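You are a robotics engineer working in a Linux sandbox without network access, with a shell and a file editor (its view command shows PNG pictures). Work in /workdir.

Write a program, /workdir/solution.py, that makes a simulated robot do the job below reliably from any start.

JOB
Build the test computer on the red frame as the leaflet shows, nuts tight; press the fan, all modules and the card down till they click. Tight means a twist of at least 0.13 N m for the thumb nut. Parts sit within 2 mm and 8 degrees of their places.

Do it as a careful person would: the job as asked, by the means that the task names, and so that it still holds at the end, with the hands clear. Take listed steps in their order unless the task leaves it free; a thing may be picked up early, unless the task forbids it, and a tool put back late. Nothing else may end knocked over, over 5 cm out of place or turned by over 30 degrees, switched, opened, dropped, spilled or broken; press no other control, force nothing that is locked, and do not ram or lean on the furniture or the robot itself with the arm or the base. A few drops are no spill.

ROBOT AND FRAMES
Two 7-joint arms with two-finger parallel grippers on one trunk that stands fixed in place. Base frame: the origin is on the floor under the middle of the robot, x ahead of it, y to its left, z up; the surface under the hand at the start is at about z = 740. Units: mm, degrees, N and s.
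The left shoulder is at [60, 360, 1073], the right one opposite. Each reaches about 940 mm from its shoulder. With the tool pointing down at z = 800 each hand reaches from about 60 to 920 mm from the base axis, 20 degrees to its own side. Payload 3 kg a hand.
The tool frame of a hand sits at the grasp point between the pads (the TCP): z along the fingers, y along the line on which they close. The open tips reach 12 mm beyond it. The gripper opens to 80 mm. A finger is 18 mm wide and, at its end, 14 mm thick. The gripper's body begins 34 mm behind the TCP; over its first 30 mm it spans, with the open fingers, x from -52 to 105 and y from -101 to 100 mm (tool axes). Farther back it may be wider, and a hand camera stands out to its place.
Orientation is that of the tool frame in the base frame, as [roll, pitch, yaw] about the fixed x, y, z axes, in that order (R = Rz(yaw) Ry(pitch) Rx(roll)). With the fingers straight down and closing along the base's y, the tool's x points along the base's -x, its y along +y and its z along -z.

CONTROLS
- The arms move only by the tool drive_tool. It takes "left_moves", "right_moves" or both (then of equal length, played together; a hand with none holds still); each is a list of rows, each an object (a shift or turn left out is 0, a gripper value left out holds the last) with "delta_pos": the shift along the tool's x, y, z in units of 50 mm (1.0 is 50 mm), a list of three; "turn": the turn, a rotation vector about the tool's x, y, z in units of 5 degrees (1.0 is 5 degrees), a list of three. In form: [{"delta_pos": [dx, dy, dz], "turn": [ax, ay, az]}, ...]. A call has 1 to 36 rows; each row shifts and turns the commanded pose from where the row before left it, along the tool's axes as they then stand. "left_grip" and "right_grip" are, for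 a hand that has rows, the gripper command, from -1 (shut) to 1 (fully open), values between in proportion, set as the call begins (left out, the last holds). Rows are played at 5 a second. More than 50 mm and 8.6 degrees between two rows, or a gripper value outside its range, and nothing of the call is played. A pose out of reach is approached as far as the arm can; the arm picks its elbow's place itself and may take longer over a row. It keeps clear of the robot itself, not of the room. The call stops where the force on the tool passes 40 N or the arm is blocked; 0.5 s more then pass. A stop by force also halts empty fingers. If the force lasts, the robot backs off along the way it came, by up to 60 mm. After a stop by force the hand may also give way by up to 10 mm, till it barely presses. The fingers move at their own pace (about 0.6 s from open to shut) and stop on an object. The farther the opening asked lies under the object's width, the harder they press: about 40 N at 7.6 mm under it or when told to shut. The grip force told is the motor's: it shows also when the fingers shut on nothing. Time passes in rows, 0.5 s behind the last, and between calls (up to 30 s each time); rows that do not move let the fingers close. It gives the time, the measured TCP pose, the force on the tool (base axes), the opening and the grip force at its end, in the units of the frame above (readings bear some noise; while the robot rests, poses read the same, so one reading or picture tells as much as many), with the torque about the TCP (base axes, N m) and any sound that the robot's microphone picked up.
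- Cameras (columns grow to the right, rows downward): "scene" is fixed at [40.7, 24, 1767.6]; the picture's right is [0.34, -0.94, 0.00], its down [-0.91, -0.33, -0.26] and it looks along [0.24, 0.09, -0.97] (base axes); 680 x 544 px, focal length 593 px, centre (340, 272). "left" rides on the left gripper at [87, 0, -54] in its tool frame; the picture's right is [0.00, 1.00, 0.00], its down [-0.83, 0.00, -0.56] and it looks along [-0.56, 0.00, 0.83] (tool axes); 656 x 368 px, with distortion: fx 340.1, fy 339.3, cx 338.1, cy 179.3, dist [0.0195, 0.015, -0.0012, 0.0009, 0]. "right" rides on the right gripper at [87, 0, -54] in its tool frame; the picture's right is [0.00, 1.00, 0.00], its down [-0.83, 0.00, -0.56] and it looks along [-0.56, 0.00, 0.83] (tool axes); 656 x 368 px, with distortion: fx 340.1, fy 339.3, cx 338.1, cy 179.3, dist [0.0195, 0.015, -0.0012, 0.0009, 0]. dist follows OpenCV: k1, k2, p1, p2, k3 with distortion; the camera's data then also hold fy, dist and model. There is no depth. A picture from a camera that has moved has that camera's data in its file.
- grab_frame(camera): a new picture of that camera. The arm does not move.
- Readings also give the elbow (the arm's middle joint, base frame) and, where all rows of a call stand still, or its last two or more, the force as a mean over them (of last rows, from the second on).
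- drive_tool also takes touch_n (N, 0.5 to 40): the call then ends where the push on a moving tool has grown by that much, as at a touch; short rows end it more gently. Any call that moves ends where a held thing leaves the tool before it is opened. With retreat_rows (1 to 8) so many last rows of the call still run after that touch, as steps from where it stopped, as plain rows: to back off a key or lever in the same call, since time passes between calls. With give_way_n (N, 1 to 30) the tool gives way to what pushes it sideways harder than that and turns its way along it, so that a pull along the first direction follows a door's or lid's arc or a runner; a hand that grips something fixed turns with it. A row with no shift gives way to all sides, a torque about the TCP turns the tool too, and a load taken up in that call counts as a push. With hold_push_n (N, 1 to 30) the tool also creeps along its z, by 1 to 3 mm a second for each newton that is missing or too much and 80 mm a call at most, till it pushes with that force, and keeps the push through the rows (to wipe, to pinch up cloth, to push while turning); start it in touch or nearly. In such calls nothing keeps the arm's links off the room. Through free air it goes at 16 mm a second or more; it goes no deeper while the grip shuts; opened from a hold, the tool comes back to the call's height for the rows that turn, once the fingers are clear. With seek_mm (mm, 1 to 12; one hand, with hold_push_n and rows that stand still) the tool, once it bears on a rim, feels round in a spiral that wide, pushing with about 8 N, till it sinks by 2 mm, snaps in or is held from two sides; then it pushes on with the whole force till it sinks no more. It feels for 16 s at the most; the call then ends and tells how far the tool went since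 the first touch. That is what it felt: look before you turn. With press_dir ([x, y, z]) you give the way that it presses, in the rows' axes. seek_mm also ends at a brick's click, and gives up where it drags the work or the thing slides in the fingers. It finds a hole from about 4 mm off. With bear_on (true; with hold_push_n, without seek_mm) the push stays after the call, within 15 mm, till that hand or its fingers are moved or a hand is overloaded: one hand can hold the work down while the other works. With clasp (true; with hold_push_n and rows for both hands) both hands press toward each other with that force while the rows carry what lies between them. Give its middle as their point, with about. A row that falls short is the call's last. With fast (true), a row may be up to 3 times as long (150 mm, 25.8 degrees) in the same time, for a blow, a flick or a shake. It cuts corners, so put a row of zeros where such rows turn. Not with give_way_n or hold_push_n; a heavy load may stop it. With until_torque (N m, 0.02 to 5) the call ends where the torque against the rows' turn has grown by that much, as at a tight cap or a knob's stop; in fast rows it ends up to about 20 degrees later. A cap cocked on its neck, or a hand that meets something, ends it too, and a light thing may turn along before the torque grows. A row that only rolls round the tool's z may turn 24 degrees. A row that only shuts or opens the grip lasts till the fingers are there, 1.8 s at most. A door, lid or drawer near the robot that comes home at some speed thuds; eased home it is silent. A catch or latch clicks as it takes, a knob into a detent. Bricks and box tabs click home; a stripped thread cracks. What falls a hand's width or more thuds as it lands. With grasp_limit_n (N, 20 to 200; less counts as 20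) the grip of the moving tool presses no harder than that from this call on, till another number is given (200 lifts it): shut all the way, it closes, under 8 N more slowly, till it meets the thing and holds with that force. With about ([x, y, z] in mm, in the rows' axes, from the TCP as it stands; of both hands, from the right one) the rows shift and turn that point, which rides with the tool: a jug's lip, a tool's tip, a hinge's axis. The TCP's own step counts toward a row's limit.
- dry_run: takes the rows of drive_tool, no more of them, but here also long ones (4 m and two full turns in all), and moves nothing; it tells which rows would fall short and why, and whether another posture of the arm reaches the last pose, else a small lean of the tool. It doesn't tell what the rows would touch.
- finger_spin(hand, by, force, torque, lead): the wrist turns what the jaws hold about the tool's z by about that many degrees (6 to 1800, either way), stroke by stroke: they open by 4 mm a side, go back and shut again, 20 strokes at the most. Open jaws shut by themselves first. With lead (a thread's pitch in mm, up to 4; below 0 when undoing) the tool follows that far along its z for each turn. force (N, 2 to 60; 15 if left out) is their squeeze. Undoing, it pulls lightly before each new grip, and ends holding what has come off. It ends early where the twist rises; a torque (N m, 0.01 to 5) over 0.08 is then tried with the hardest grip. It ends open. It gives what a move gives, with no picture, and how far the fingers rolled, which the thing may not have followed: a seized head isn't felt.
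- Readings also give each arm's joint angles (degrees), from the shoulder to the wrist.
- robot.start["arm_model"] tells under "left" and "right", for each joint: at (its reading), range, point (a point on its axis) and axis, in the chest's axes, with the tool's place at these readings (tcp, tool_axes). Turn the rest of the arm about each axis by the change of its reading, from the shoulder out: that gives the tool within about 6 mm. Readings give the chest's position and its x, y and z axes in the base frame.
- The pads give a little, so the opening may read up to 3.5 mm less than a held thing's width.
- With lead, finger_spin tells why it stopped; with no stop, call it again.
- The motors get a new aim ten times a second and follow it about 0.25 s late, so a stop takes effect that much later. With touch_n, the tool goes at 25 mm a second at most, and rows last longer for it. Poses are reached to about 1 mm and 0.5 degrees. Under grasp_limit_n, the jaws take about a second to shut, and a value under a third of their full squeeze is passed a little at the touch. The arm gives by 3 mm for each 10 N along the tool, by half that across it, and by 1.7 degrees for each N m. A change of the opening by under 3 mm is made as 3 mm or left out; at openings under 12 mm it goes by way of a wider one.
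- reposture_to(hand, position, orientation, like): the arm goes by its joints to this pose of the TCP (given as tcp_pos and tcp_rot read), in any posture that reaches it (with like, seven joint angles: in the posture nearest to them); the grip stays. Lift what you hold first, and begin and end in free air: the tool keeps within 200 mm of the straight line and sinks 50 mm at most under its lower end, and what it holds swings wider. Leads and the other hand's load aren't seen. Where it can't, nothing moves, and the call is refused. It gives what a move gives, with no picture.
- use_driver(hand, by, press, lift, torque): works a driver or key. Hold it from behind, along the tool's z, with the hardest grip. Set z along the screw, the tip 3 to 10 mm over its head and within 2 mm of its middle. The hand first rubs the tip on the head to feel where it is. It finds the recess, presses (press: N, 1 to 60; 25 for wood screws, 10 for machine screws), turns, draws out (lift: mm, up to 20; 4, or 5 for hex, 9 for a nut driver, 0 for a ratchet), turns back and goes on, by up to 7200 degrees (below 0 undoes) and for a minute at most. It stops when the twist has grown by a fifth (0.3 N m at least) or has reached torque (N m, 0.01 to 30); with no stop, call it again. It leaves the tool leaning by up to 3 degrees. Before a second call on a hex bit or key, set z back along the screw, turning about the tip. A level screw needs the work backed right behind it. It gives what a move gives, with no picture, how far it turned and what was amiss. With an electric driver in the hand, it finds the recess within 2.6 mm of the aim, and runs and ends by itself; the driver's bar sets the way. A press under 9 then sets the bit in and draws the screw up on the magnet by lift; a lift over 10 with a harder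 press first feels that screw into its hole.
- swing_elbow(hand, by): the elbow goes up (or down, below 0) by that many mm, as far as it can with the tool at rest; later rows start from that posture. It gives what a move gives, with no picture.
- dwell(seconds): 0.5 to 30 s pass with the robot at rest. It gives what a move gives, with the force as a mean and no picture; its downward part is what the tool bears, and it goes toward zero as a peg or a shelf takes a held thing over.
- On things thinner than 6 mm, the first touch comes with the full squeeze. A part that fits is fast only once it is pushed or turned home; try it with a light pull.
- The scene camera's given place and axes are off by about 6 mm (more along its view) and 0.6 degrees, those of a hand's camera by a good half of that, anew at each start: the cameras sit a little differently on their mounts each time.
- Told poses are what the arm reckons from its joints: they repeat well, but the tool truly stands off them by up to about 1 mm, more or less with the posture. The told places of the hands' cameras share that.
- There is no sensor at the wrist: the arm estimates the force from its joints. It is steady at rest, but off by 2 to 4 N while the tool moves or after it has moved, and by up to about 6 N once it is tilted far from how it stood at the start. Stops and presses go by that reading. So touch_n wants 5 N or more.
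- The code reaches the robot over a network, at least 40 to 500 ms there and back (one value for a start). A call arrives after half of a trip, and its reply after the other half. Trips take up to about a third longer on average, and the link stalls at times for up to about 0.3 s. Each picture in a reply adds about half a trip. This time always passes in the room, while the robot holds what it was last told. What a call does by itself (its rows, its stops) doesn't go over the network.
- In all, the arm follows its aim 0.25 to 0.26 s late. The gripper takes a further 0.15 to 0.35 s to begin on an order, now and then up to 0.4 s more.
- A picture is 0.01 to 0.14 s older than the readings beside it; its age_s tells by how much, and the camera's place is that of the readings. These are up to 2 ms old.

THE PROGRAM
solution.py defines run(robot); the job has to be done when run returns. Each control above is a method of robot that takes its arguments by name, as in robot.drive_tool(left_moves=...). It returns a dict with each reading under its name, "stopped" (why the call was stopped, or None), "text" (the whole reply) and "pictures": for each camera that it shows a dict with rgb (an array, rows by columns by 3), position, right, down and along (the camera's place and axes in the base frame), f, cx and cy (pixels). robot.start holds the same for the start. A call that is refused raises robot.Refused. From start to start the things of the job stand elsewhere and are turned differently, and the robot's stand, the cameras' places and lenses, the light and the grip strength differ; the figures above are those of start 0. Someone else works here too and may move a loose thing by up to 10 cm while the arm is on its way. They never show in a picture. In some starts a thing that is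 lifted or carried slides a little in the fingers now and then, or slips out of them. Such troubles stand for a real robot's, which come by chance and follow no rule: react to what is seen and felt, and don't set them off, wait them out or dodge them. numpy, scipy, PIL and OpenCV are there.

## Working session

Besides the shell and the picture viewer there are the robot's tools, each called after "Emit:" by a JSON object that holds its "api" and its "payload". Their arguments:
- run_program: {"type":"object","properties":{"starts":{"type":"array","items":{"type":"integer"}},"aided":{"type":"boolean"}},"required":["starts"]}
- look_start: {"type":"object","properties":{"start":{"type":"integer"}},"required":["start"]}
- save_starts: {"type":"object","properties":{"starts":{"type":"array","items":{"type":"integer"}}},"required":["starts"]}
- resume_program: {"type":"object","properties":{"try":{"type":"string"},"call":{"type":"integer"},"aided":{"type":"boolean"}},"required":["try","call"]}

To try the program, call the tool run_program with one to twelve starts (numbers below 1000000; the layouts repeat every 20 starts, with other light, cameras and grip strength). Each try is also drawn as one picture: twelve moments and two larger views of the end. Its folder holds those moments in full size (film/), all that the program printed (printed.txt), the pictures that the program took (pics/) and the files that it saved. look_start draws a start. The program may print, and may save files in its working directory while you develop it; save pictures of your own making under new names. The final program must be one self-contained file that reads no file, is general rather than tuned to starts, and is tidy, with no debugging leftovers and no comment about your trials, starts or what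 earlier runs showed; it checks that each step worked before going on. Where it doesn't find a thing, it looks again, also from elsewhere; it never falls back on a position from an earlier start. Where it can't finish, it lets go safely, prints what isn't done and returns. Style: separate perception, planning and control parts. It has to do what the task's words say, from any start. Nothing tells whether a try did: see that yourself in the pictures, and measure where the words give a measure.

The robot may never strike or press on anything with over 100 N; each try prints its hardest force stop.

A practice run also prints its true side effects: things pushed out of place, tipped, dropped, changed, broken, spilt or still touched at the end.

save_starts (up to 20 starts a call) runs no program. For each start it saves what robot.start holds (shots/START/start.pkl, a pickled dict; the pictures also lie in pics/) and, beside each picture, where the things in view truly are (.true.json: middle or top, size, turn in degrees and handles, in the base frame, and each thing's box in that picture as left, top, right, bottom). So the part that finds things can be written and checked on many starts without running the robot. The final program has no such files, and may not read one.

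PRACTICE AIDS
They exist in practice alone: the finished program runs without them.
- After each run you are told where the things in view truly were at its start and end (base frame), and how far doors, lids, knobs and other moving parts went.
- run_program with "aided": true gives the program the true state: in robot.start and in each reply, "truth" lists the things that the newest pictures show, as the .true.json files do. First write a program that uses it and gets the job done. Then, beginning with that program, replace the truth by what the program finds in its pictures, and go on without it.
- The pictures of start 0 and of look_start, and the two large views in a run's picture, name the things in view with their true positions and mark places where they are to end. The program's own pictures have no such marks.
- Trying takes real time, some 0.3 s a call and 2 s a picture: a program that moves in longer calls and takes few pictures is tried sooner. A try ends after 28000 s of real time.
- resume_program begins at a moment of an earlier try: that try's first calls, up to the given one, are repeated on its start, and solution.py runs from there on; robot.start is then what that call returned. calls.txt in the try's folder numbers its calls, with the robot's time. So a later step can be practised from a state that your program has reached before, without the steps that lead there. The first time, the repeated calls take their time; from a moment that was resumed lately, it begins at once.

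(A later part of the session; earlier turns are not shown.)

```bash
cd /workdir && sed -n 50,112p src/35_finding.py; cat src/65_survey.py src/70_handling.py src/80_job.py
```

```text
    def obstacles(self, *left_out):
        return [body for body in (self.mat, self.leaflet, *self.bodies) if body not in (None, *left_out)]

    def move_computer(self, motion, moved):
        """Lets the frame and all that is built on it follow the one body that was seen to have moved."""
        for body in (self.frame, *self.built):
            if body is not moved:
                body.pose = motion @ body.pose

    def heights(self, points, bodies):
        """How high the bodies reach over and under the points, and their material there."""
        eye = np.r_[points[:, :2].mean(0), 1e6]
        rays = np.c_[points[:, :2], np.full(len(points), FRAME_TOP)] - eye
        depth, what = first_hit(bodies, eye, rays)
        return eye[2] + depth * rays[:, 2], what[:, 3]

    def drop(self, part):
        """How far a part would sink till it rests on the table, the mat or the computer."""
        cloud = part.middle + (part.cloud - part.middle) * (0.5, 0.5, 1)
        return float((cloud[:, 2] - self.heights(cloud, [self.mat, self.frame, *self.built])[0]).min())

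    def stand_of(self, part):
        """The pose among the holders in which a part stands, if it does."""
        return next((stand for stand in part.kind.stands
                     if np.linalg.norm(difference(part.pose, self.holders.pose @ stand)) < 9), None)

    def free_stand(self, kind):
        stands = [Part(kind, self.holders.pose @ stand) for stand in kind.stands]
        return min(stands, key=lambda stand: sum(overlap(stand, part) for part in self.loose)).pose

    @property
    def landmark(self):
        """What shows best where the computer is."""
        return next((part for part in self.built if part.kind is BOARDS), self.frame)

    def base(self, step):
        return next((part for part in self.built if part.kind is step.base), self.frame)

    def seat(self, step):
        return self.base(step).pose @ step.seat


class TopView:
    """Shots laid together as if seen from straight above, a millimetre to the cell."""

    def __init__(self, shots, scene):
        x, y = np.meshgrid(np.arange(-520, 460.0), np.arange(-244, 220.0))
        self.points = apply(scene.mat.pose, np.stack([x, y, np.full_like(x, -2)], -1))
        coarse = self.points[2::4, 2::4].reshape(-1, 3)
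        worth = np.array([shot.worth(coarse) for shot in shots])
        best = np.where(worth.max(0) > 0, worth.argmax(0), -1).reshape(-1, x.shape[1] // 4).repeat(4, 0).repeat(4, 1)
        self.colours = np.full(self.points.shape, 0.45, np.float32)
        for number, shot in enumerate(shots):
            self.colours[best == number] = shot.colours(shot.project(self.points))[best == number]
        self.scene, self.tints = scene, tint(self.colours)

    def cue(self, name):
        """From 0 to 1 for each cell, with what the known things account for left out."""
        darkest = self.colours.min(-1)
        if name == "bright":
            cue, materials = np.clip((darkest - 0.3) / 0.6, 0, 1), ("white", "metal", "steel")
        elif name == "dark":
# ----------------------------------------------------------------------------
# Control, second part: looking round
# ----------------------------------------------------------------------------

class Surveyor:
    def __init__(self, pilot):
        self.pilot, self.navigator = pilot, pilot.navigator
        self.scene, self.arms = self.navigator.scene, self.navigator.arms

    def views(self, arm, *views):
        """Shots of targets, each given with a distance and perhaps a pitch and a yaw, as far as the arm can take them."""
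        shots = []
        for view in views:
            tool = self.navigator.viewpoint(arm, *view)
            if tool is not None:
                self.pilot.go(arm, tool, None if arm.held or arm.gap > WIDEST - 1 else WIDEST)
                shots.append(arm.look())
                if arm.held:
                    shots[-1].riders.append(Body(arm.held.shape, shots[-1].tool @ arm.held.pose))
        return shots

    def nearest_arm(self, point):
        return min(self.arms, key=lambda arm: np.linalg.norm(point - arm.kinematics.shoulder)
                   + 120 * arm.parked + 200 * bool(arm.held))

    def seek_frame(self, targets):
        """The frame and a shot of it from high up."""
        for target in targets:
            for shot in self.views(self.nearest_arm(target), (target, 460)):
                frame = find_frame(shot)
                if frame is not None:
                    return frame, shot
        raise Trouble("the red frame was not found")

    def mat_views(self, side, yaw=0):
        """Views that cover the left (-1) or the right (1) half of the mat and the table round it."""
        return [(apply(self.scene.mat.pose, (28 + side * x, y, -10)), 330, 34, yaw)
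                for x, y in ((0, -30 - 80 * side), (270, -115), (270, 45))]

    def survey(self):
        """Finds the frame, calibrates both hand cameras on it, and finds the parts."""
        frame, high = self.seek_frame(np.array([(x, y, 740.0) for x in (520, 400, 640) for y in (30, -150, 250)]))
        self.scene.lay_out(frame)
        shots = []
        for arm in sorted(self.arms, key=lambda arm: arm.parked):
            own = [high] if high.lens is arm.lens else []
            own += self.views(arm, (apply(frame.pose, (28, 0, 0)), 240, 10, 80 * arm.inward), *self.mat_views(arm.inward))
            balance_colours(arm.lens, own, self.scene.mat)
            if min(calibrate(arm.lens, own, frame)) < SEEN:
                raise Trouble(f"the {arm.side} camera could not be calibrated")
            shots += own
        self.scene.lay_out(frame)
        self.take_stock(shots)

    def take_stock(self, shots, wanted=None):
        if shots:
            take_stock(shots, self.scene, [arm.held for arm in self.arms if arm.held], wanted)

    def look_round(self, point):
        """Takes stock of what lies round a point, as seen from two sides."""
        point = np.r_[point[:2], FRAME_TOP]
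        arm = self.nearest_arm(point)
        self.take_stock(self.views(arm, (point, 280), (point, 260, 20, 80 * arm.inward)))

    def search(self, kind, yaw):
        """Looks over the whole table till a part of this kind is found."""
        for arm in sorted(self.arms, key=lambda arm: arm.parked):
            self.take_stock(self.views(arm, *self.mat_views(arm.inward, arm.inward * yaw)), kind)
            known = [part for part in (*self.scene.loose, *self.scene.built) if part.kind is kind and part.score > SURE]
            if len(known) == KIT[kind]:
                return

    def find_computer(self):
        """Finds the frame again when it is not where it was."""
        before = self.scene.frame.pose
        frame, _ = self.seek_frame([apply(before, (28 + x, 0, 0)) for x in (0, -80, 80)])
        self.scene.move_computer(frame.pose @ inverse(before), None)
# ----------------------------------------------------------------------------
# Control, third part: taking a part, setting it down and handing it over
# ----------------------------------------------------------------------------

class Handler:
    def __init__(self, pilot, planner):
        self.pilot, self.planner, self.scene = pilot, planner, planner.scene

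    def take(self, part, plan):
        """Picks a part up, unless a near look shows that the plan no longer suits it; tells whether it did."""
        arm, grip, expected = plan.arm, plan.grip, part.pose
        cost = self.planner.taking(arm, part, grip)[0]
        try:
            self.pilot.go(arm, backed(part.pose @ grip.pose, HOVER), plan.opening)
            self.confirm(part, arm.look(), True)
            if (np.linalg.norm(difference(part.pose, expected)) > 10
                    or self.planner.taking(arm, part, grip)[0] > cost + 2):
                return False
            arm.move(backed(part.pose @ grip.pose, 14), touch_n=10)
            self.confirm(part, arm.look(), False)
            self.close_on(arm, part, grip)
        except Trouble:
            self.planner.failed.append((arm, expected @ grip.pose))
            raise
        self.scene.loose.remove(part)
        arm.move(raised(arm.pose, 22), stride=5, touch_n=25)
        return True

    def confirm(self, part, shot, anew):
        before = Part(part.kind, part.pose)
        if not relocate(part, shot, self.scene, anew):
            self.scene.loose.remove(part)
            self.scene.missed.append(before)
            raise Lost(f"the {part.kind.name} is not where it was seen", before.middle)
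        part.score = max(part.score, SURE + 0.01)

    @staticmethod
    def close_on(arm, part, grip):
        """Comes the last bit, feeling for anything in the way, and shuts the fingers on a part."""
        goal, opening = part.pose @ grip.pose, arm.gap
        if np.linalg.norm(difference(backed(goal, 14), arm.pose)) > 1.5:
            arm.move(backed(goal, 12), touch_n=10)
        if arm.glide(goal, stride=3, touch_n=8):
            arm.settle(goal, 0.5)
        elif np.linalg.norm(difference(goal, arm.pose)[:3]) < 2.5:
            arm.glide(backed(arm.pose, 0.7))
        else:
            arm.move(backed(arm.pose, 25))
            raise Lost(f"something is in the way to the {part.kind.name}", part.middle)
        part.shots = []
        arm.set_gap(0)
        if not grip.pinch.feels_right(arm.gap):
            arm.set_gap(opening)
            arm.move(backed(arm.pose, 25))
            raise Lost(f"the fingers missed the {part.kind.name}", part.middle)
        arm.held, arm.pinch = Part(part.kind, pinched(inverse(arm.pose) @ part.pose, grip.pinch)), grip.pinch
        arm.home, arm.idle = part.pose, arm.reading("force")
        arm.firm, arm.examined, arm.clicked = True, False, False

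    @staticmethod
    def watch(arm):
        """A shot that shows the held part, whose pose in the hand is corrected by it."""
        shot, before = arm.look(), arm.held.cloud
        view = shot.seen_from(shot.tool)
        seen = refit_held(arm.held, view)
        if arm.gap < SHUT and not (seen and arm.pinch.feels_right(0)):
            arm.lose()
        arm.firm &= seen or arm.pinch.feels_right(arm.gap)
        if edge_on(arm.held) and arm.held.kind is not CELLS:
            arm.firm &= np.abs(arm.held.cloud - before).max() < 2 and (arm.examined or ends_show(arm.held, view))
        shot.riders.append(Body(arm.held.shape, shot.tool @ arm.held.pose))
        return shot

    def examine(self, arm):
        """The other hand's camera looks at a part that is held edge on; tells whether that has cleared up a doubt."""
        if not edge_on(arm.held):
            return False
        other = next(other for other in self.planner.arms if other is not arm)
        before, firm = arm.held.cloud, arm.firm
        self.pilot.go(arm, placed(DOWN, (430, -50 * arm.inward, CARRYING_HEIGHT + 100)))
        self.pilot.travel(other, aimed(other, apply(arm.pose, arm.held.middle), 260, -34, 90 * other.inward))
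        shot = other.look()
        shot.riders += hand_bodies(arm.pose, arm.gap)
        view = shot.seen_from(arm.pose)
        seek_held(arm.held, view, 0)
        seen = seen_in(view, arm.held, []) > SEEN - 0.05
        self.watch(arm)
        arm.firm, arm.examined = seen, np.abs(arm.held.cloud - before).max() < 2
        return seen and not (firm and arm.examined)

    def set_down(self, arm, rest):
        """Lets the held part go where it touches the mat in this pose."""
        self.pilot.go(arm, raised(rest @ arm.grip.pose, 25))
        self.watch(arm)
        arm.idle = arm.reading("force")
        arm.glide(raised(rest @ arm.grip.pose, -2), stride=4, touch_n=6)
        arm.relieve()
        part = Part(arm.held.kind, arm.pose @ arm.held.pose)
        arm.let_go(arm.grip.openings[1])
        part.pose = settled(part, self.scene)
        self.scene.loose.append(part)
        arm.move(raised(arm.pose, 25), stride=10)

    def put_back(self, arm):
        """Sets the held part down where it came from, or else wherever it can be as it is held."""
        rest = self.planner.way_back(arm)
        if rest is None:
            raise Trouble(f"there is no place to set the {arm.held.kind.name} down")
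        self.planner.failed.append((arm, arm.home @ arm.grip.pose))
        self.set_down(arm, rest)

    def hand_over(self, giver, meeting, second):
        """The other hand takes the held part in the air."""
        taker, grip = second.arm, second.grip
        self.pilot.go(giver, meeting @ giver.grip.pose)
        self.watch(giver)
        part, shots = Part(giver.held.kind, giver.pose @ giver.held.pose), []
        self.pilot.travel(taker, backed(part.pose @ grip.pose, 2 * HOVER), second.opening)
        for back, leeway in ((HOVER, 4), (14, 1.5)):
            taker.move(backed(part.pose @ grip.pose, back), touch_n=12)
            shots.append(taker.look())
            if fit(part, shots, np.full(6, leeway), hand_bodies(giver.pose, giver.gap), (12, 5, 3, 2)) < SEEN - 0.1:
                taker.move(backed(taker.pose, 2 * HOVER - back))
                raise Trouble(f"the {part.kind.name} is not seen in the other hand")
        self.close_on(taker, part, grip)
        taker.home = self.scene.free_stand(part.kind)
        giver.let_go(giver.grip.openings[1])
        giver.move(backed(giver.pose, 20), stride=8)
        giver.move(backed(giver.pose, 2 * HOVER - 20))
        self.pilot.park(giver)
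# ----------------------------------------------------------------------------
# The job
# ----------------------------------------------------------------------------

class Builder:
    def __init__(self, robot):
        readings = dict(robot.start)
        self.arms = [Arm(robot, side, readings) for side in ("right", "left")]
        self.scene = Scene()
        navigator = Navigator(self.scene, self.arms)
        self.pilot, self.planner = Pilot(navigator), Planner(navigator)
        self.surveyor, self.handler = Surveyor(self.pilot), Handler(self.pilot, self.planner)
        self.fitter = Fitter(self.handler, self.surveyor)

    def build(self):
        steps = list(STEPS)
        try:
            self.surveyor.survey()
            while steps:
                self.do(steps[0])
                steps.pop(0)
        except Trouble as trouble:
            print(f"Stopped: {trouble}. Not put in: {', '.join(step.kind.name for step in steps)}.")
        self.finish()

    def do(self, step):
        """Goes on with a step, whatever happens on the way, till its part is in or the tries are used up."""
        self.planner.failed, cause = [], None
        for attempt in range(14):
            try:
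                self.recover(cause)
                cause = None
                if self.advance(step, attempt):
                    return
            except Trouble as trouble:
                cause = trouble
        raise cause or Trouble(f"the {step.kind.name} could not be brought to its seat")

    def advance(self, step, attempt):
        """Takes the next actions toward a step, and tells whether they finished it."""
        if self.fitter.placed is None:
            arm = next((arm for arm in self.arms if arm.held), None) or self.fetch(step, attempt)
            if arm is None:
                return False
            if not self.fitter.put(arm, step):
                if not self.handler.examine(arm):
                    self.handler.put_back(arm)
                    self.surveyor.find_computer()
                return False
        self.fitter.secure(step)
        return True

    def fetch(self, step, attempt):
        """Takes a part for a step, and returns the arm that holds it ready, or None if it had to be set down first."""
        part, plan = self.choose(step, attempt)
        if step.kind is BOARDS and plan.rest is None:
            self.fitter.preview(plan.arm, plan.grip, step)
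        if not self.handler.take(part, plan):
            return None
        if plan.rest is not None:
            self.handler.set_down(plan.arm, plan.rest)
            return None
        if plan.meeting is not None:
            self.handler.hand_over(plan.arm, plan.meeting, plan.second)
            return plan.second.arm
        return plan.arm

    def choose(self, step, attempt):
        """The part to use for a step, and the plan for it."""
        part, plan = self.best_option(step)
        if plan is None or part.score < SURE:
            self.surveyor.search(step.kind, 30 * (attempt % 4))
            part, plan = self.best_option(step)
        if plan is None:
            raise Trouble(f"no {step.kind.name} is in sight and within reach")
        return part, plan

    def best_option(self, step):
        seat, best = self.scene.seat(step)[:3, 3], (np.inf, None, None)
        parts = [part for part in self.scene.loose if part.kind is step.kind]
        for part in sorted(parts, key=lambda part: np.linalg.norm(part.middle - seat) + 500 * (part.tilt > 20)):
            plan = self.planner.plan(part, step)
            best = min(best, (plan.cost + 20 * (part.score < SURE), part, plan), key=lambda entry: entry[0])
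            if best[0] < 4:
                break
        return best[1:]

    def recover(self, trouble):
        """Looks again at what a trouble has put in doubt."""
        for arm in self.arms:
            if trouble and arm.held:
                self.handler.watch(arm)
        if isinstance(trouble, Astray):
            self.surveyor.find_computer()
        if isinstance(trouble, Lost):
            for point in trouble.points:
                self.surveyor.look_round(point)
                if len(self.scene.loose) + len(self.scene.built) == len(STEPS):
                    break

    def finish(self):
        """Puts back what is still held, and takes the hands away."""
        for arm in self.arms:
            try:
                if self.fitter.placed is not None and arm is self.fitter.arm:
                    self.fitter.release(arm)
                elif arm.held:
                    self.handler.put_back(arm)
                self.pilot.park(arm)
            except Trouble as trouble:
                print(f"The {arm.side} hand is not clear: {trouble}.")


def run(robot):
    Builder(robot).build()
```

```bash
cd /workdir && cat src/60_arm.py src/75_fitting.py
```

```text
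# ----------------------------------------------------------------------------
# Control, first part: one arm with its gripper and camera, and its travels
# ----------------------------------------------------------------------------

PARKING = {"left": placed(DOWN, (330, 620, 1030)), "right": placed(DOWN, (330, -620, 1030))}


class Trouble(Exception):
    """Something did not go as planned."""


class Refusal(Trouble):
    """The robot has refused a call."""


class Astray(Trouble):
    """The frame is not where it was."""


class Lost(Trouble):
    """A part is not where it was thought to be; it should be sought round these points."""

    def __init__(self, message, *points):
        super().__init__(message)
        self.points = points


class Arm:
    def __init__(self, robot, side, readings):
        self.robot, self.side, self.readings = robot, side, readings
        chest = frame_from(*readings["chest axes"][1:], readings["chest position"])
        self.kinematics = Kinematics(readings["arm_model"][side], chest)
        self.inward = 1 if side == "right" else -1  # the sense of a yaw toward the other arm
        self.lens = Lens()
        self.mount = inverse(self.pose) @ Shot(readings["pictures"][side], self.lens).told
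        self.held = self.pinch = None  # the part in the fingers, posed in the tool's axes, and how it is held
        self.home = None  # where the held part can be put back
        self.parked = self.short = False  # whether it is out of the way, and whether its last rows were out of reach
        self.barred = []  # poses that it has failed to reach
        self.firm = self.examined = False  # whether the held part's pose is known, and borne out from the side
        self.clicked = False
        self.idle = np.zeros(3)  # the force that was read just before the held part touched down

    def reading(self, name):
        return np.array(self.readings[f"{self.side}_{name}"], float)

    @property
    def pose(self):
        pose = shift(*self.reading("tcp_pos"))
        pose[:3, :3] = Rotation.from_euler("xyz", self.reading("tcp_rot"), degrees=True).as_matrix()
        return pose

    @property
    def angles(self):
        return self.reading("joint angles")

    @property
    def roll_to_middle(self):
        """The roll of the tool that brings the last joint to the middle of its range."""
        return self.kinematics.sense * ((self.kinematics.low + self.kinematics.high) / 2 - self.angles)[6]

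    @property
    def gap(self):
        return float(self.reading("finger_gap"))

    @property
    def grip(self):
        return Grip(self.pinch, inverse(self.held.pose), 0)

    def call(self, control, **arguments):
        try:
            reply = getattr(self.robot, control)(**arguments)
        except self.robot.Refused as refusal:
            raise Refusal(f"{control} was refused: {refusal}") from refusal
        self.readings.update(reply)
        self.clicked |= any(line.startswith("heard") and ("snap" in line or "click" in line)
                            for line in reply["text"].splitlines())
        if self.held and "left the tool" in str(reply["stopped"]):
            self.lose()
        return reply

    def lose(self):
        kind, self.held, self.pinch = self.held.kind, None, None
        raise Lost(f"the {kind.name} is no longer in the hand", self.pose[:3, 3], self.home[:3, 3])

    def drive(self, rows, gap=None, **options):
        """Plays rows, and tells whether nothing stopped them."""
        if gap is not None:
            options[f"{self.side}_grip"] = float(np.clip(gap / 40 - 1, -1, 1))
        for i in range(0, len(rows), 36):
            reply = self.call("drive_tool", **{f"{self.side}_moves": rows[i:i + 36]}, **options)
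            self.short = "out of reach" in reply["text"]
            if reply["stopped"] or self.short:
                return False
        return True

    def rows_to(self, goal, stride=40.0):
        """Rows along a straight line from where the tool stands."""
        step = difference(goal, self.pose)
        count = int(max(np.linalg.norm(step[:3]) / stride, np.linalg.norm(step[3:]) / 7)) + 1
        poses = poses_between(self.pose, goal, count)
        moves = [inverse(a) @ b for a, b in zip(poses, poses[1:])]
        return [{"delta_pos": (move[:3, 3] / 50).tolist(), "turn": (rotation_vector(move) / 5).tolist()}
                for move in moves]

    def glide(self, goal, stride=40.0, **options):
        """Goes straight toward a pose, and tells whether nothing stopped the tool."""
        return self.drive(self.rows_to(goal, stride) + [{}], **options)

    def move(self, goal, stride=40.0, **options):
        """Goes straight to a pose through what should be free air."""
        if np.linalg.norm(difference(goal, self.pose)) < 2 and options.get("gap") is None:
            return
        for _ in range(2):
            if not self.glide(goal, stride, **options):
                break
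            if np.linalg.norm(difference(goal, self.pose)) < 6:
                return
        self.barred += [goal] * self.short
        raise Trouble(f"the {self.side} hand was stopped on its way")

    def settle(self, goal, within=0.35):
        """Corrects the pose in small steps, as the joints stick a little."""
        lever = np.radians(self.held.shape.radius if self.held else 10)
        for _ in range(8):
            error = difference(goal, self.pose)
            across = np.hypot(np.linalg.norm(error[:2]), lever * error[5])
            if across < within and abs(error[2]) < 1.0 and np.linalg.norm(error[3:]) < 0.6:
                return
            large = np.linalg.norm(error[:3]) > 1.5 or np.linalg.norm(error[3:]) > 1.0
            self.glide(nudged(self.pose, error * (1.0 if large else 0.6)))
            within += 0.04

    def touch_down(self, depth, force):
        """Goes straight down till the tool meets this force, by depth at the most."""
        self.idle = self.reading("force")
        self.drive(self.rows_to(raised(self.pose, -depth), 2.0), touch_n=force)

    def lean(self, plumb, down):
        """One small step under load, which also takes back the drift and the tilt that the load brings."""
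        error, force = 0.7 * difference(plumb, self.pose), (self.reading("force") - self.idle)[:2]
        aside = np.clip(error[:2] + 0.12 * (force - np.clip(force, -2, 2)), -1, 1)
        return self.drive(self.rows_to(nudged(self.pose, np.r_[aside, -down, error[3:]])) + [{}, {}])

    def bear(self, force, limit):
        """Presses down ever harder toward a pose, till this force is read, a click is heard, or the tool is there."""
        for _ in range(16):
            missing = force - self.reading("force")[2]
            if self.clicked or missing < 1 or self.pose[2, 3] < limit[2, 3]:
                return
            if not self.lean(limit, np.clip(0.3 * missing, 0.8, 3.5)):
                return

    def relieve(self):
        """Comes up till the tool barely presses."""
        plumb = self.pose
        for _ in range(5):
            load = (self.reading("force") - self.idle)[2]
            if load < 4.5 or not self.lean(plumb, -0.3 * load):
                return

    def swing(self, goal):
        """Goes by the joints to a pose in free air, ending in its best posture; tells whether there was a way."""
        try:
            reply = self.call("reposture_to", hand=self.side, position=goal[:3, 3].tolist(),
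                              orientation=Rotation.from_matrix(goal[:3, :3]).as_euler("xyz", degrees=True).tolist(),
                              like=self.kinematics.posture(goal)[0].tolist())
        except Refusal:
            return False
        if reply["stopped"]:
            raise Trouble(f"the {self.side} arm was stopped in its swing")
        return True

    def set_gap(self, gap):
        self.drive([{}], gap=gap)

    def let_go(self, gap):
        self.set_gap(gap)
        self.held = self.pinch = None

    def look(self):
        """A shot whose camera is tied to the TCP's reading, so that both share the arm's error."""
        shot = Shot(self.call("grab_frame", camera=self.side)["pictures"][self.side], self.lens)
        shot.tool = placed(shot.told @ inverse(self.mount), self.pose[:3, 3])
        shot.told = shot.tool @ self.mount
        shot.riders = [Body(fingers(round(self.gap)), shot.tool)]
        return shot


class Pilot:
    """Takes one hand at a time from place to place, with the other out of its way."""

    def __init__(self, navigator):
        self.navigator = navigator

    def go(self, arm, goal, gap=None):
        for other in self.navigator.arms:
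            if other is not arm:
                self.park(other)
        self.travel(arm, goal, gap)

    def park(self, arm):
        if not arm.parked:
            self.travel(arm, PARKING[arm.side])
            arm.parked = True

    def travel(self, arm, goal, gap=None):
        arm.parked = False
        if not self.navigator.straight(arm, goal):
            arm.move(self.navigator.perch(arm, arm.pose))
            perch = self.navigator.perch(arm, goal)
            if not self.swing(arm, perch):
                arm.move(self.navigator.porch(arm, arm.pose))
                if not self.swing(arm, self.navigator.porch(arm, perch)):
                    arm.barred.append(goal)
                    raise Trouble(f"the {arm.side} arm found no way")
                arm.move(perch)
        arm.move(goal, gap=gap)

    def swing(self, arm, goal):
        return any(all(arm.swing(station) for station in route) for route in self.navigator.routes(arm, goal))
# ----------------------------------------------------------------------------
# Control, fourth part: putting a held part in its seat and making it fast
# ----------------------------------------------------------------------------

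HUNT = [(0, 0), (0, 0.9), (0, -0.9), (1.3, 0), (-1.3, 0)]  # where to aim beside a seat, try by try
PITCH = 0.7  # of the studs' thread
TWIST = 0.22  # N m, well over what counts as tight
STROKE = 288


class Fitter:
    def __init__(self, handler, surveyor):
        self.handler, self.surveyor = handler, surveyor
        self.pilot, self.planner, self.scene = handler.pilot, handler.planner, handler.scene
        self.arm = self.placed = None  # a part that is in its seat but not yet checked, and who put it there
        self.fast = False

    def preview(self, arm, grip, step):
        """Looks at the frame with the empty hand, from where that will hold the board, which hides the frame."""
        shots = []
        for height in (130, 60):
            self.pilot.go(arm, raised(self.scene.seat(step) @ grip.pose, height), WIDEST)
            shots.append(arm.look())
            if not refit_base(self.scene.frame, shots, self.scene):
                raise Astray("the frame is not where it was")

    def put(self, arm, step):
        """Brings the held part into its seat, and tells whether that could be done as it is held."""
        cost, alike = self.planner.seating(arm, arm.grip, step, arm.pose, slack=12)
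        if cost == np.inf or not self.enter(arm, step, alike):
            return False
        if step.fastening != "screw" and self.left_to_go(arm, step) > 1.5:
            arm.bear(20 if step.fastening else 25, self.plumb(arm, step, alike))
        height = self.left_to_go(arm, step) if step.fastening else 0
        self.arm, self.fast = arm, arm.clicked or not step.fastening
        self.placed = Part(step.kind, raised(self.scene.seat(step) @ alike, height))
        self.scene.built.append(self.placed)
        return True

    def goal(self, arm, step, alike, height=0.0):
        return raised(self.scene.seat(step) @ alike @ arm.grip.pose, height)

    def plumb(self, arm, step, alike):
        """A pose straight under the hand, a little deeper than the seat."""
        goal = self.goal(arm, step, alike, -2)
        return placed(goal, (*arm.pose[:2, 3], goal[2, 3]))

    def left_to_go(self, arm, step):
        """How high the held part stands over its seat."""
        middle = step.kind.shape.bounds.mean(0)
        return float(apply(arm.pose @ arm.held.pose, middle)[2] - apply(self.scene.seat(step), middle)[2])

    def sight(self, arm, step, shots):
        """Looks at the held part and at what it is to go on."""
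        shots = [*shots, self.handler.watch(arm)]
        base = self.scene.base(step)
        if step.kind is not BOARDS and not refit_base(self.scene.landmark if step.base else base, shots, self.scene):
            raise Astray("the computer is not where it was")
        if step.base is SINKS:
            fit(base, shots, np.array([0.5, 0.5, 0.1, 0.1, 0.1, 1.0]), self.scene.bodies, (4, 2))
        return shots

    def entered(self, arm, step, goal):
        deep = self.left_to_go(arm, step) < max(step.mouth - (1.5 if step.fastening == "click" else 2.4), 1.7)
        return arm.clicked or deep and np.linalg.norm(difference(goal, arm.pose)[3:]) < 3

    def enter(self, arm, step, alike):
        """Brings the part into the mouth of its seat, feeling round for it where it meets a rim."""
        self.pilot.go(arm, self.goal(arm, step, alike, step.mouth + 45))
        shots = self.sight(arm, step, [])
        for x, y in HUNT:
            if not arm.firm or self.planner.strain(arm, self.goal(arm, step, alike)) == np.inf:
                break
            arm.move(self.goal(arm, step, alike, step.mouth + 5), stride=20, touch_n=20)
            self.sight(arm, step, shots)
            if not arm.firm:
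                break
            goal, shots = self.goal(arm, step, alike, step.mouth + 3), []
            arm.settle(shift(*x * unit(np.cross(goal[:3, 1], -UP)) + y * goal[:3, 1]) @ goal)
            arm.touch_down(self.left_to_go(arm, step) + 5, 14)
            if not self.entered(arm, step, goal) and self.left_to_go(arm, step) < step.mouth - 0.3:
                arm.bear(24, placed(goal, (*goal[:2, 3], arm.pose[2, 3] - 3)))
            if not self.entered(arm, step, goal) and not step.kind.thin:
                arm.relieve()
                arm.drive([{}] * 3, hold_push_n=12, seek_mm=3, press_dir=(-UP @ arm.pose[:3, :3]).tolist())
            if self.entered(arm, step, goal):
                return True
            arm.relieve()
            arm.move(placed(goal, (*arm.pose[:2, 3], goal[2, 3] + 4)), stride=5)
        arm.move(raised(arm.pose, 30))
        return False

    def secure(self, step):
        """Makes the placed part fast, lets it go and checks it: by the click, by the twist, or else by eye."""
        arm, part = self.arm, self.placed
        if not self.fast:
            self.fast = self.screw(arm, step) if step.fastening == "screw" else self.press(arm, part)
        self.release(arm)
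        if not self.fast:
            raise Trouble(f"the {step.kind.name} does not get fast")
        part.pose = placed(part.pose, (*part.pose[:2, 3], self.scene.seat(step)[2, 3])) if step.fastening else part.pose
        if not step.fastening:
            self.inspect(arm, part)
        self.placed = None

    def release(self, arm):
        """Takes the load off the placed part, lets it go, and draws the hand up."""
        if arm.pose[2, 3] < self.placed.cloud[:, 2].max() + 25:
            arm.relieve()
        if arm.held:
            roomy = hand_room(arm.pose, arm.grip.release, self.scene.obstacles(self.placed)) > 0.3
            arm.let_go(arm.grip.release if roomy else arm.pinch.width + 2.2)
        if arm.pose[2, 3] < self.placed.cloud[:, 2].max() + 25:
            arm.move(raised(arm.pose, 15), stride=5, touch_n=25)
            arm.move(raised(arm.pose, 35))

    def inspect(self, arm, part):
        """Looks whether the placed part is in its seat, also from farther off and from the side."""
        if sits(part, arm.look(), self.scene):
            return
        shots = []
        for view in ((130 + part.shape.radius, 34, 0), (130 + part.shape.radius, 10, 70 * arm.inward)):
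            shots += self.surveyor.views(arm, (part.middle, *view))
            if shots and sits(part, shots[-1], self.scene):
                return
        take_back(part, shots, self.scene)
        self.placed = None
        raise Lost(f"the {part.kind.name} does not sit in its seat", part.middle)

    def regrip(self, arm, part):
        """Takes hold of the placed part again, over its middle."""
        plan = self.planner.regrip(arm, part)
        if plan.grip is None:
            raise Trouble(f"the {part.kind.name} cannot be held in its seat")
        self.pilot.go(arm, backed(part.pose @ plan.grip.pose, HOVER), plan.opening)
        self.inspect(arm, part)
        self.pilot.go(arm, backed(part.pose @ plan.grip.pose, HOVER), plan.opening)
        self.handler.close_on(arm, part, plan.grip)

    def press(self, arm, part):
        """Presses a part with the shut fingertips till it clicks: steadily, and then with a short thrust on top."""
        self.release(arm)
        self.pilot.go(arm, raised(self.planner.pressing(arm, part), 35), 0)
        self.inspect(arm, part)
        goal = self.planner.pressing(arm, part)
        self.pilot.go(arm, raised(goal, 10), 0)
        arm.settle(raised(goal, 8), 0.7)
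        arm.touch_down(14, 14)
        for thrust in (7, 9, 11, 13):
            arm.bear(33, raised(goal, -8))
            if not arm.clicked and arm.pose[2, 3] > goal[2, 3] - 8:
                arm.drive(arm.rows_to(raised(arm.pose, -thrust)) + [{}])
            if arm.clicked:
                return True
        return False

    def screw(self, arm, step):
        """Runs the nut down its stud in long strokes of the wrist, then tightens it; tells whether it is tight."""
        if not arm.held:
            self.regrip(arm, self.placed)
        nut, width = apply(arm.pose @ arm.held.pose, (0, 0, 0)), arm.pinch.width
        strokes = 7 if self.left_to_go(arm, step) > 3 else 0

        def upright():
            return frame_from(arm.pose[:3, 1], -UP, (*nut[:2], self.placed.pose[2, 3] + 10.5))

        def roll(angle):
            count = int(abs(angle) / 24.01) + 1
            return [{"turn": [0, 0, angle / count / 5]}] * count

        arm.relieve()
        arm.let_go(width + 5.5)
        for _ in range(strokes):
            if not arm.drive([{}] + arm.rows_to(upright()) + roll(arm.roll_to_middle - STROKE / 2), gap=width + 5.5):
                return False
            arm.settle(upright(), 0.6)
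            if not arm.drive([{}, {}] + roll(STROKE), gap=width - 3, until_torque=0.35):
                break
            self.placed.pose = raised(self.placed.pose, -PITCH * STROKE / 360)
        arm.drive([{}] + arm.rows_to(upright()) + roll(arm.roll_to_middle), gap=width + 5.5)
        for _ in range(3):
            reply = arm.call("finger_spin", hand=arm.side, by=1080, lead=PITCH, torque=TWIST)
            if "torque asked" in str(reply["stopped"]) + reply["text"]:
                return True
        return False
```

```bash
cd /workdir && sed -n 1,75p dev/hooks.py; grep -n "Builder" -A12 dev/hooks.py | sed -n 1,60p; cat dev/mk; cat dev/t_plan.py
```

```text
# ---- dev hooks (not in the final program) ----
import pickle,time,traceback,os
from PIL import Image
LOG=open('log.txt','w');G=dict(calls=0,n=0,t0=time.time(),depth=0)
np.set_printoptions(precision=1,suppress=True,linewidth=200)
def log(*a): print('%4d %4.0f'%(G['calls'],G['R']['clock']),' '*G['depth'],*a,file=LOG,flush=True)
NAMES={'nylon spacer':SPACERS,'thumb nut':NUTS,'blue main board':BOARDS,'processor':PROCESSORS,'alloy heat sink':SINKS,'test drive':DRIVES,'clock cell':CELLS,'cooler fan':FANS,'green memory module':MEMORIES,'power module':POWERS,'network card':CARDS}
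def truth(part):
    t=[x for x in G['R'].get('truth') or [] if NAMES.get(x['name']) is getattr(part,'kind',0)]
    if not t: return ''
    t=min(t,key=lambda x:np.linalg.norm(np.array(x['centre'])-part.middle));return 'TRUE%s t%s y%s'%(np.array(t['centre'])-part.middle,t['tilt'],t['yaw'])
def draw(shot,bodies,others=(),zoom=(480,320),pad=25):
    T=[Trace(shot,b,list(others)+list(bodies)+shot.riders) for b in bodies]
    px=np.concatenate([shot.project(apply(t.body.pose,t.local)) for t in T])
    if len(px): lo=np.maximum(px.min(0)-pad,0).astype(int);hi=np.minimum(px.max(0)+pad,shot.size).astype(int)
    else: lo,hi=np.zeros(2,int),shot.size
    zoom=min(zoom[0]/(hi-lo)[0],zoom[1]/(hi-lo)[1])
    im=(np.clip(shot.raw*shot.lens.balance,0,1)**0.75*255).astype('uint8')[lo[1]:hi[1],lo[0]:hi[0]]
    im=cv2.resize(im,None,fx=zoom,fy=zoom,interpolation=cv2.INTER_CUBIC)
    for t in T:
        if not len(t.local): continue
        t.search(2);e=t.errors()[0];p=(shot.project(apply(t.body.pose,t.local))-lo+0.5)*zoom-0.5
        for q,ee,w,wo in zip(p,e,t.weight,t.worth):
            cv2.circle(im,(int(round(q[0])),int(round(q[1]))),1,(0,255,0) if abs(ee)<1 and w>0.3*wo else (255,0,255),-1 if wo>0.5 else 1)
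    return im
def show(tag,shot,bodies,others=(),**k):
    Image.fromarray(draw(shot,bodies,others,**k)).save('d%04d_%s.jpg'%(G['calls'],tag.replace(' ','')),quality=88)
def nm(b): return b.kind.name.split()[-1] if hasattr(b,'kind') else 'frame'
class Count:
    def __init__(s,r,start): s.r=r;s.start=start;s.Refused=r.Refused
    def __getattr__(s,n):
        def f(**k):
            G['calls']+=1
            try: r=getattr(s.r,n)(**k)
            except s.r.Refused as e: log('REFUSED',n,str(e)[:150]);raise
            ex=[l for l in r['text'].split('\n') if not l.startswith(('clock','left_','right_','chest','left joints','right joints','truth','stops so far')) and 'by as much as was asked' not in l and n!='grab_frame']
            G['R'].update(r)
            if ex: log('!',n,[l[:130] for l in ex])
            return r
        return f
def around_(owner,name):
    def deco(h):
        f=owner[name] if isinstance(owner,dict) else getattr(owner,name)
        static=not isinstance(owner,dict) and isinstance(owner.__dict__[name],staticmethod)
        w=lambda *a,**k:h(f,*a,**k)
        if isinstance(owner,dict): owner[name]=w
        else: setattr(owner,name,staticmethod(w) if static else w)
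    return deco
GL=globals()
@around_(GL,'calibrate')
def _(f,lens,shots,level):
    r=f(lens,shots,level);log('calib %.2f %.2f'%r,difference(lens.offset,np.eye(4)),level.pose[:3,3],'%.2f'%bearing(level.pose[:3,0]),len(shots));return r
@around_(GL,'take_stock')
def _(f,shots,scene,held,wanted=None):
    dump('stock%04d'%G['calls'],(shots,scene,held));old=list(scene.loose);f(shots,scene,held,wanted)
    log('stock -',[nm(p) for p in old if p not in scene.loose],'+',' '.join('%s(%d,%d t%d s%d)'%(nm(p),*p.middle[:2],p.tilt,p.score*100) for p in scene.loose if p not in old),'n',len(scene.loose)+len(scene.built)+len(held))
@around_(GL,'relocate')
def _(f,part,shot,scene,anew=True):
    if DUMP: dump('reloc%04d'%G['calls'],(part,shot,scene,anew))
    p=part.pose;r=f(part,shot,scene,anew);log('reloc',nm(part),'%.2f'%seen_in(shot,part,scene.bodies),difference(part.pose,p),'t%d'%part.tilt,truth(part));show('r_'+nm(part),shot,[part],scene.bodies);return r
@around_(GL,'refit_held')
def _(f,held,shot):
    if DUMP: dump('held%04d'%G['calls'],(held,shot))
    p=held.pose;r=f(held,shot);h=shot;log('held %.2f'%seen_in(h,held,[]),difference(held.pose,p),held.pose[:3,3],'ends %s'%ends_show(held,h) if edge_on(held) else '');show('h_'+nm(held),h,[held]);return r
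@around_(GL,'seek_held')
def _(f,held,shot,gain):
    if DUMP: dump('seek%04d'%G['calls'],(held,shot))
    p=held.pose;f(held,shot,gain);log('SEEK %.2f'%seen_in(shot,held,[]),gain,difference(held.pose,p))
    if gain==0: show('x_'+nm(held),shot,[held],pad=60)
@around_(Handler,'examine')
def _(f,s,arm):
    log('EXAMINE firm',arm.firm);r=f(s,arm);log('examined',r,arm.firm,arm.examined);return r
@around_(GL,'refit_base')
def _(f,base,shots,scene):
    if DUMP: dump('base%04d'%G['calls'],(base,shots,scene))
125:@around_(Builder,'advance')
126-def _(f,s,step,attempt):
127-    try: return f(s,step,attempt)
128-    except Trouble as t: log('TROUBLE',type(t).__name__,t);raise
129:@around_(Builder,'recover')
130-def _(f,s,t):
131-    try: return f(s,t)
132-    except Trouble as t: log('TROUBLE in recovery',t);raise
133-class P(pickle.Pickler):
134-    def persistent_id(s,o):
135-        if isinstance(o,(Kind,Shape,Pinch)):
136-            return IDS.get(id(o))
137-    def reducer_override(s,o):
138-        if isinstance(o,Shot):
139-            d=dict(o.__dict__);d['raw']=(d['raw']*255+.5).astype('uint8') if d['raw'].dtype!=np.uint8 else d['raw'];return (dict,(dict(d,_cls='Shot'),))
140-        if isinstance(o,(Body,Lens,Scene,Shape)): return (dict,(dict(o.__dict__,_cls=type(o).__name__),))
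141-        return NotImplemented
--
157:@around_(Builder,'do')
158-def _(f,s,step):
159-    i=STEPS.index(step);G['step']=step
160-    if i<G.get('first',0) or i>LAST or i in SKIP: return
161-    for p in s.scene.loose: p.shots=[]
162-    dump('state%02d'%i,(i,G['calls'],s.scene,[(a.lens,a.mount,a.parked) for a in s.arms],[G['R'][k] for k in KEEP]))
163-    log('=== step',i,step.kind.name,'real %d'%(time.time()-G['t0']));G['depth']=1
164-    try: return f(s,step)
165-    finally: G['depth']=0
166-KEEP=['arm_model']
167-@around_(Surveyor,'survey')
168-def _(f,s):
169-    if not RESUME: return f(s)
--
178:        b=Builder(Count(robot,st));G['b']=b;b.build();log('END real %d'%(time.time()-G['t0']))
179-    except Exception: log(traceback.format_exc());raise
#!/bin/bash
# mk [SCREW=0] [LAST=4] [SKIP=5,6] [RESUME=runs/x/stateNN.pk] [DUMP=0] [EXTRA=file]: builds solution.py with the dev hooks
cd /workdir; SCREW=1;LAST=99;SKIP=;RESUME=;DUMP=1;EXTRA=
for a in "$@"; do eval "$a"; done
[ -n "$RESUME" ] && RESUME=$(realpath $RESUME)
echo "SCREW=$SCREW;LAST=$LAST;SKIP=[$SKIP];RESUME='$RESUME';DUMP=$DUMP" > /tmp/flags.py
dev/build.sh solution.py /tmp/flags.py dev/hooks.py $EXTRA; python3 -m pyflakes solution.py 2>/dev/null | grep -i undefined; python3 -c "import ast;ast.parse(open('solution.py').read())"
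from tools import *
class A:
    def __init__(s,side,st):
        chest=frame_from(*st["chest axes"][1:],st["chest position"]);s.side=side;s.kinematics=Kinematics(st["arm_model"][side],chest);s.parked=False;s.barred=[];s.held=None;s.pose=placed(DOWN,(400,0,1000));s.gap=80
def scene_of(k):
    f=f'/tmp/scene{k}.pkl';names={v.name:v for v in KIT}
    if not os.path.exists(f):
        S,F,T=survey(k);F.pose[2,3]=758;sc=Scene();sc.lay_out(F);V=TopView(S,sc)
        for kind,n in KIT.items(): sc.loose+=find_parts(kind,n,S,V,sc)[:n]
        pickle.dump((F.pose,[(p.kind.name,p.pose) for p in sc.loose]),open(f,'wb'))
    F,P=pickle.load(open(f,'rb'));sc=Scene();sc.lay_out(Body(FRAME,F));sc.loose=[Part(names[n],p) for n,p in P];return sc
def job(k):
    sc=scene_of(k);st=pickle.load(open(f'/workdir/shots/{k}/start.pkl','rb'));arms=[A(s,st) for s in ('left','right')];pl=Planner(Navigator(sc,arms));out=[];t0=time.time()
    for step in STEPS:
        ps=[p for p in sc.loose if p.kind is step.kind];s='-'
        if ps:
            p=ps[0];s=''
            for _ in range(4):
                t1=time.time();P=pl.plan(p,step)
                if P.cost==np.inf: s+='FAIL';break
                s+='%s%d'%(P.arm.side[0].upper(),P.cost)+('^%d'%lean_of(p.pose@P.grip.pose) if lean_of(p.pose@P.grip.pose)>10 else '')+('(%ds)'%(time.time()-t1) if time.time()-t1>5 else '')
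                if P.meeting is not None: s+='H x%d'%P.second.grip.pinch.pose[0,3]
                if P.rest is None: break
                t=Part(p.kind,P.rest);s+='>t%d>'%t.tilt;p.pose=settled(t,sc)
            sc.loose.remove(p)
        sc.built.append(Part(step.kind,sc.seat(step)));out.append(step.kind.name.split()[-1][:3]+':'+s if step.kind not in (SPACERS,NUTS) else s)
    return f'{k} {time.time()-t0:.0f}s '+' '.join(out)
if __name__=='__main__':
    from multiprocessing import Pool
    cv2.setNumThreads(1)
    for r in Pool(2).imap(job,[int(a) for a in sys.argv[1:]] or LAYOUTS): print(r,flush=True)
```

```bash
cd /workdir && sed -n 75,232p src/30_vision.py
```

```text
    def colours(self, pixels):
        """Balanced colours at an (n, m, 2) array of pixels."""
        pixels = pixels.astype(np.float32)
        return self.lens.balance.astype(np.float32) * cv2.remap(
            self.raw, pixels[..., 0], pixels[..., 1], cv2.INTER_LINEAR, borderMode=cv2.BORDER_REPLICATE)

    def suit(self, tints, material):
        """Like likeness, but glare that whitens the picture suits any shiny material."""
        glare = (np.abs(tints - tint(self.lens.balance)) < 0.05).all(-1) & np.isin(material, SHINY)
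        return np.maximum(likeness(tints, material), 0.8 * glare)


def tint(colours):
    """log(R/G), log(B/G) and brightness."""
    logs = np.log(colours + 0.03)
    return np.stack([logs[..., 0] - logs[..., 1], logs[..., 2] - logs[..., 1], colours.max(-1)], -1)


def likeness(tints, material):
    """From 0 to 1: how well tints suit a material (a name, or indices with -1 for anything)."""
    if isinstance(material, str):
        material = MATERIAL_NAMES.index(material)
    ranges = np.array([*MATERIALS.values(), [(-9, 9)] * 3])[material]
    outside = np.maximum(np.maximum(ranges[..., 0] - tints, tints - ranges[..., 1]), 0) / (0.1, 0.14, 0.07)
    return 1 / (1 + (outside ** 2).sum(-1))


def first_hit(bodies, eye, rays):
    """What rays meet first among the bodies: depth, and a row of body, solid, face and material (-1: nothing)."""
    depth, what = np.full(len(rays), np.inf), np.full((len(rays), 4), -1)
    direction = unit(rays)
    for number, body in enumerate(bodies):
        to_body = body.middle - eye
        rows = np.flatnonzero(to_body @ to_body - (direction @ to_body) ** 2 < body.shape.radius ** 2)
        if len(rows):
            distance, solid, face = body.cast(eye, rays[rows])
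            nearer = distance < depth[rows]
            depth[rows[nearer]] = distance[nearer]
            what[rows[nearer]] = np.c_[np.full(len(rows), number), solid, face, body.shape.material[solid]][nearer]
    return depth, what


class Trace:
    """The edges of a body that one shot should show, and where the picture has them."""

    def __init__(self, shot, body, others):
        self.shot, self.body = shot, body
        eye, scene = shot.eye, [body] + [other for other in others if other is not body]
        local, tangent, source = body.shape.edges(apply(inverse(body.pose), eye))
        rays = apply(body.pose, local) - eye
        across = np.cross(rays, tangent @ body.pose[:3, :3].T)
        length = np.linalg.norm(rays, axis=1)
        keep = shot.inside(shot.project(eye + rays), 5) & (np.linalg.norm(across, axis=1) > 0.25 * length)
        local, rays, length, source = local[keep], rays[keep], length[keep], source[keep]
        across = unit(across[keep]) * length[:, None] / shot.focal[0]
        depth, what = map(np.array, zip(*[first_hit(scene, eye, rays + s * across) for s in (-0.15, 0.15)]))
        behind = (depth - 1) * length
        own = (what[..., 0] == 0) & ((np.abs(behind) < 1) | (what[..., 1] == source[:, 0]) & (what[..., 2] == 3))
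        own &= behind > -3
        flush = own.all(0) & (what[0, :, 2:] == what[1, :, 2:]).all(1)
        keep = own.any(0) & ~(~own & (behind < -1)).any(0) & ~flush
        self.local, self.source, rays, across = local[keep], source[keep], rays[keep], across[keep]
        near = what[:, keep, 3]
        self.materials = np.array([first_hit(scene, eye, rays + s * across)[1][:, 3] for s in (-2.2, 2.2)])
        # A crease within one material shows faintly; an edge with another close beside it is read less exactly.
        self.worth = np.where(near[0] == near[1], 0.35, 1.0) * np.where((near == self.materials).all(0), 1.0, 0.4)
        self.variance = EDGE_NOISE ** 2 + self.source[:, 4] * (MODEL_ERROR * shot.focal[0] / length[keep]) ** 2
        self.normal = unit(shot.project(eye + rays + across) - shot.project(eye + rays))
        self.target, self.weight = np.zeros(len(rays)), np.zeros(len(rays))

    def sweep(self, reach):
        """Finds the one shift in the picture that suits all edges best, and tells how well (0 to 1)."""
        if not len(self.local):
            return 0.0
        pixels = self.shot.project(apply(self.body.pose, self.local))
        steps = np.arange(-(reach // 1.5), reach // 1.5 + 1) * 1.5
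        shifts = np.stack(np.meshgrid(steps, steps), -1).reshape(-1, 2)
        shifts = shifts[np.linalg.norm(shifts, axis=1) <= reach]
        few = slice(None, None, len(pixels) // 120 + 1)
        places = pixels[few, None] + shifts
        sides = [self.shot.colours(places + s * self.normal[few, None]) for s in (-2.0, 2.0)]
        tints = [tint(side) for side in sides]
        strength = np.linalg.norm(sides[0] - sides[1], axis=2) / ((tints[0] + tints[1])[..., 2] / 2 + 0.15)
        first, second = self.materials[:, few, None]
        score = self.shot.suit(tints[0], first) * self.shot.suit(tints[1], second) / (1 + (0.15 / (strength + 1e-6)) ** 2)
        total = self.worth[few] @ (score * self.shot.inside(places)) / (self.worth[few].sum() + 3)
        best = (total * (1 - 0.15 * (shifts ** 2).sum(1) / reach ** 2)).argmax()
        self.target, self.weight = ((pixels + shifts[best]) * self.normal).sum(1), self.worth * total[best]
        return float(total[best])

    def search(self, reach):
        """Finds the best edge within reach pixels of each point; over a long reach they all go together."""
        if reach > 8 or not len(self.local):
            self.sweep(reach)
            return
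        pixels = self.shot.project(apply(self.body.pose, self.local))
        steps = np.arange(-2 * reach - 5, 2 * reach + 6) / 2
        line = pixels[:, None] + steps[:, None] * self.normal[:, None]
        along = (self.normal[:, ::-1] * (-1, 1))[:, None]
        colours = sum(self.shot.colours(line + s * along) for s in (-1.2, 0, 1.2)) / 3
        tints = tint(colours)
        slope = np.linalg.norm(colours[:, 2:] - colours[:, :-2], axis=2)[:, 3:-3]
        before, peak, after = slope[:, :-2], slope[:, 1:-1], slope[:, 2:]
        first, second = self.materials[:, :, None]
        suits = self.shot.suit(tints[:, :-10], first) * self.shot.suit(tints[:, 10:], second)
        swapped = likeness(tints[:, :-10], second) * likeness(tints[:, 10:], first)
        suits = suits * np.where(first == second, 1, 1 - 0.5 * swapped / np.maximum(suits, swapped))
        strength = peak / (tints[:, 5:-5, 2] + 0.1)
        score = suits * strength ** 2 / (strength ** 2 + 0.06 ** 2) * ((peak >= before) & (peak > after))
        score = score * self.shot.inside(line[:, 5:-5], 3) * np.where(first == second, 1, 2)
        best = (score * np.exp(-(steps[5:-5] / reach) ** 2)).argmax(1)
        rows = np.arange(len(best))
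        a, b, c = before[rows, best], peak[rows, best], after[rows, best]
        fine = np.clip((a - c) / np.minimum(a - 2 * b + c, -1e-6) / 4, -0.25, 0.25)
        self.target = (pixels * self.normal).sum(1) + steps[5:-5][best] + fine
        self.weight = self.worth * np.minimum(score[rows, best], 1)

    def errors(self):
        """Pixels from each edge point to its edge, and how these shrink as the point moves."""
        points, pose = apply(self.body.pose, self.local), self.shot.pose
        seen = apply(inverse(pose), points)
        slope = np.c_[self.normal, -(self.normal * seen[:, :2]).sum(1) / seen[:, 2]]
        slope = (slope * self.shot.focal[0] / seen[:, 2:]) @ pose[:3, :3].T
        return self.target - (self.shot.project(points) * self.normal).sum(1), slope, points


def levers(slope, points, origin):
    """How pixels change with a shift (mm) and a turn (degrees) about the origin."""
    return np.c_[slope, np.radians(np.cross(points - origin, slope))]


def robust_weights(trace, errors, scale):
    return trace.weight / (1 + (errors / scale) ** 2) ** 2 / trace.variance


def agreement(traces):
    """The share of the expected edges that the pictures show within a pixel."""
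    found = sum((trace.weight * np.exp(-trace.errors()[0] ** 2)).sum() for trace in traces)
    return found / (sum(trace.worth.sum() for trace in traces) + 5)


def fit(body, shots, freedom, others=(), reaches=(8, 4, 2, 2), axes=None):
    """Moves a body till its edges lie on those in the shots, and returns their agreement.

    freedom tells how far it may be off (three shifts, three turns), in the base's axes or in those of axes.
    """
    basis = np.kron(np.eye(2), np.eye(3) if axes is None else axes[:3, :3].T)
    prior = basis.T @ np.diag(1 / np.maximum(freedom, 1e-3) ** 2) @ basis
    start, traces = body.pose, []
    for reach in reaches:
        traces = [Trace(shot, body, [*others, *shot.riders]) for shot in shots]
        for trace in traces:
            trace.search(reach)
        for scale in (reach, reach / 2, max(reach / 3, 0.8)):
            matrix, vector = prior.copy(), prior @ difference(start, body.pose)
            for trace in traces:
                errors, slope, points = trace.errors()
                rows = levers(slope, points, body.pose[:3, 3])
```

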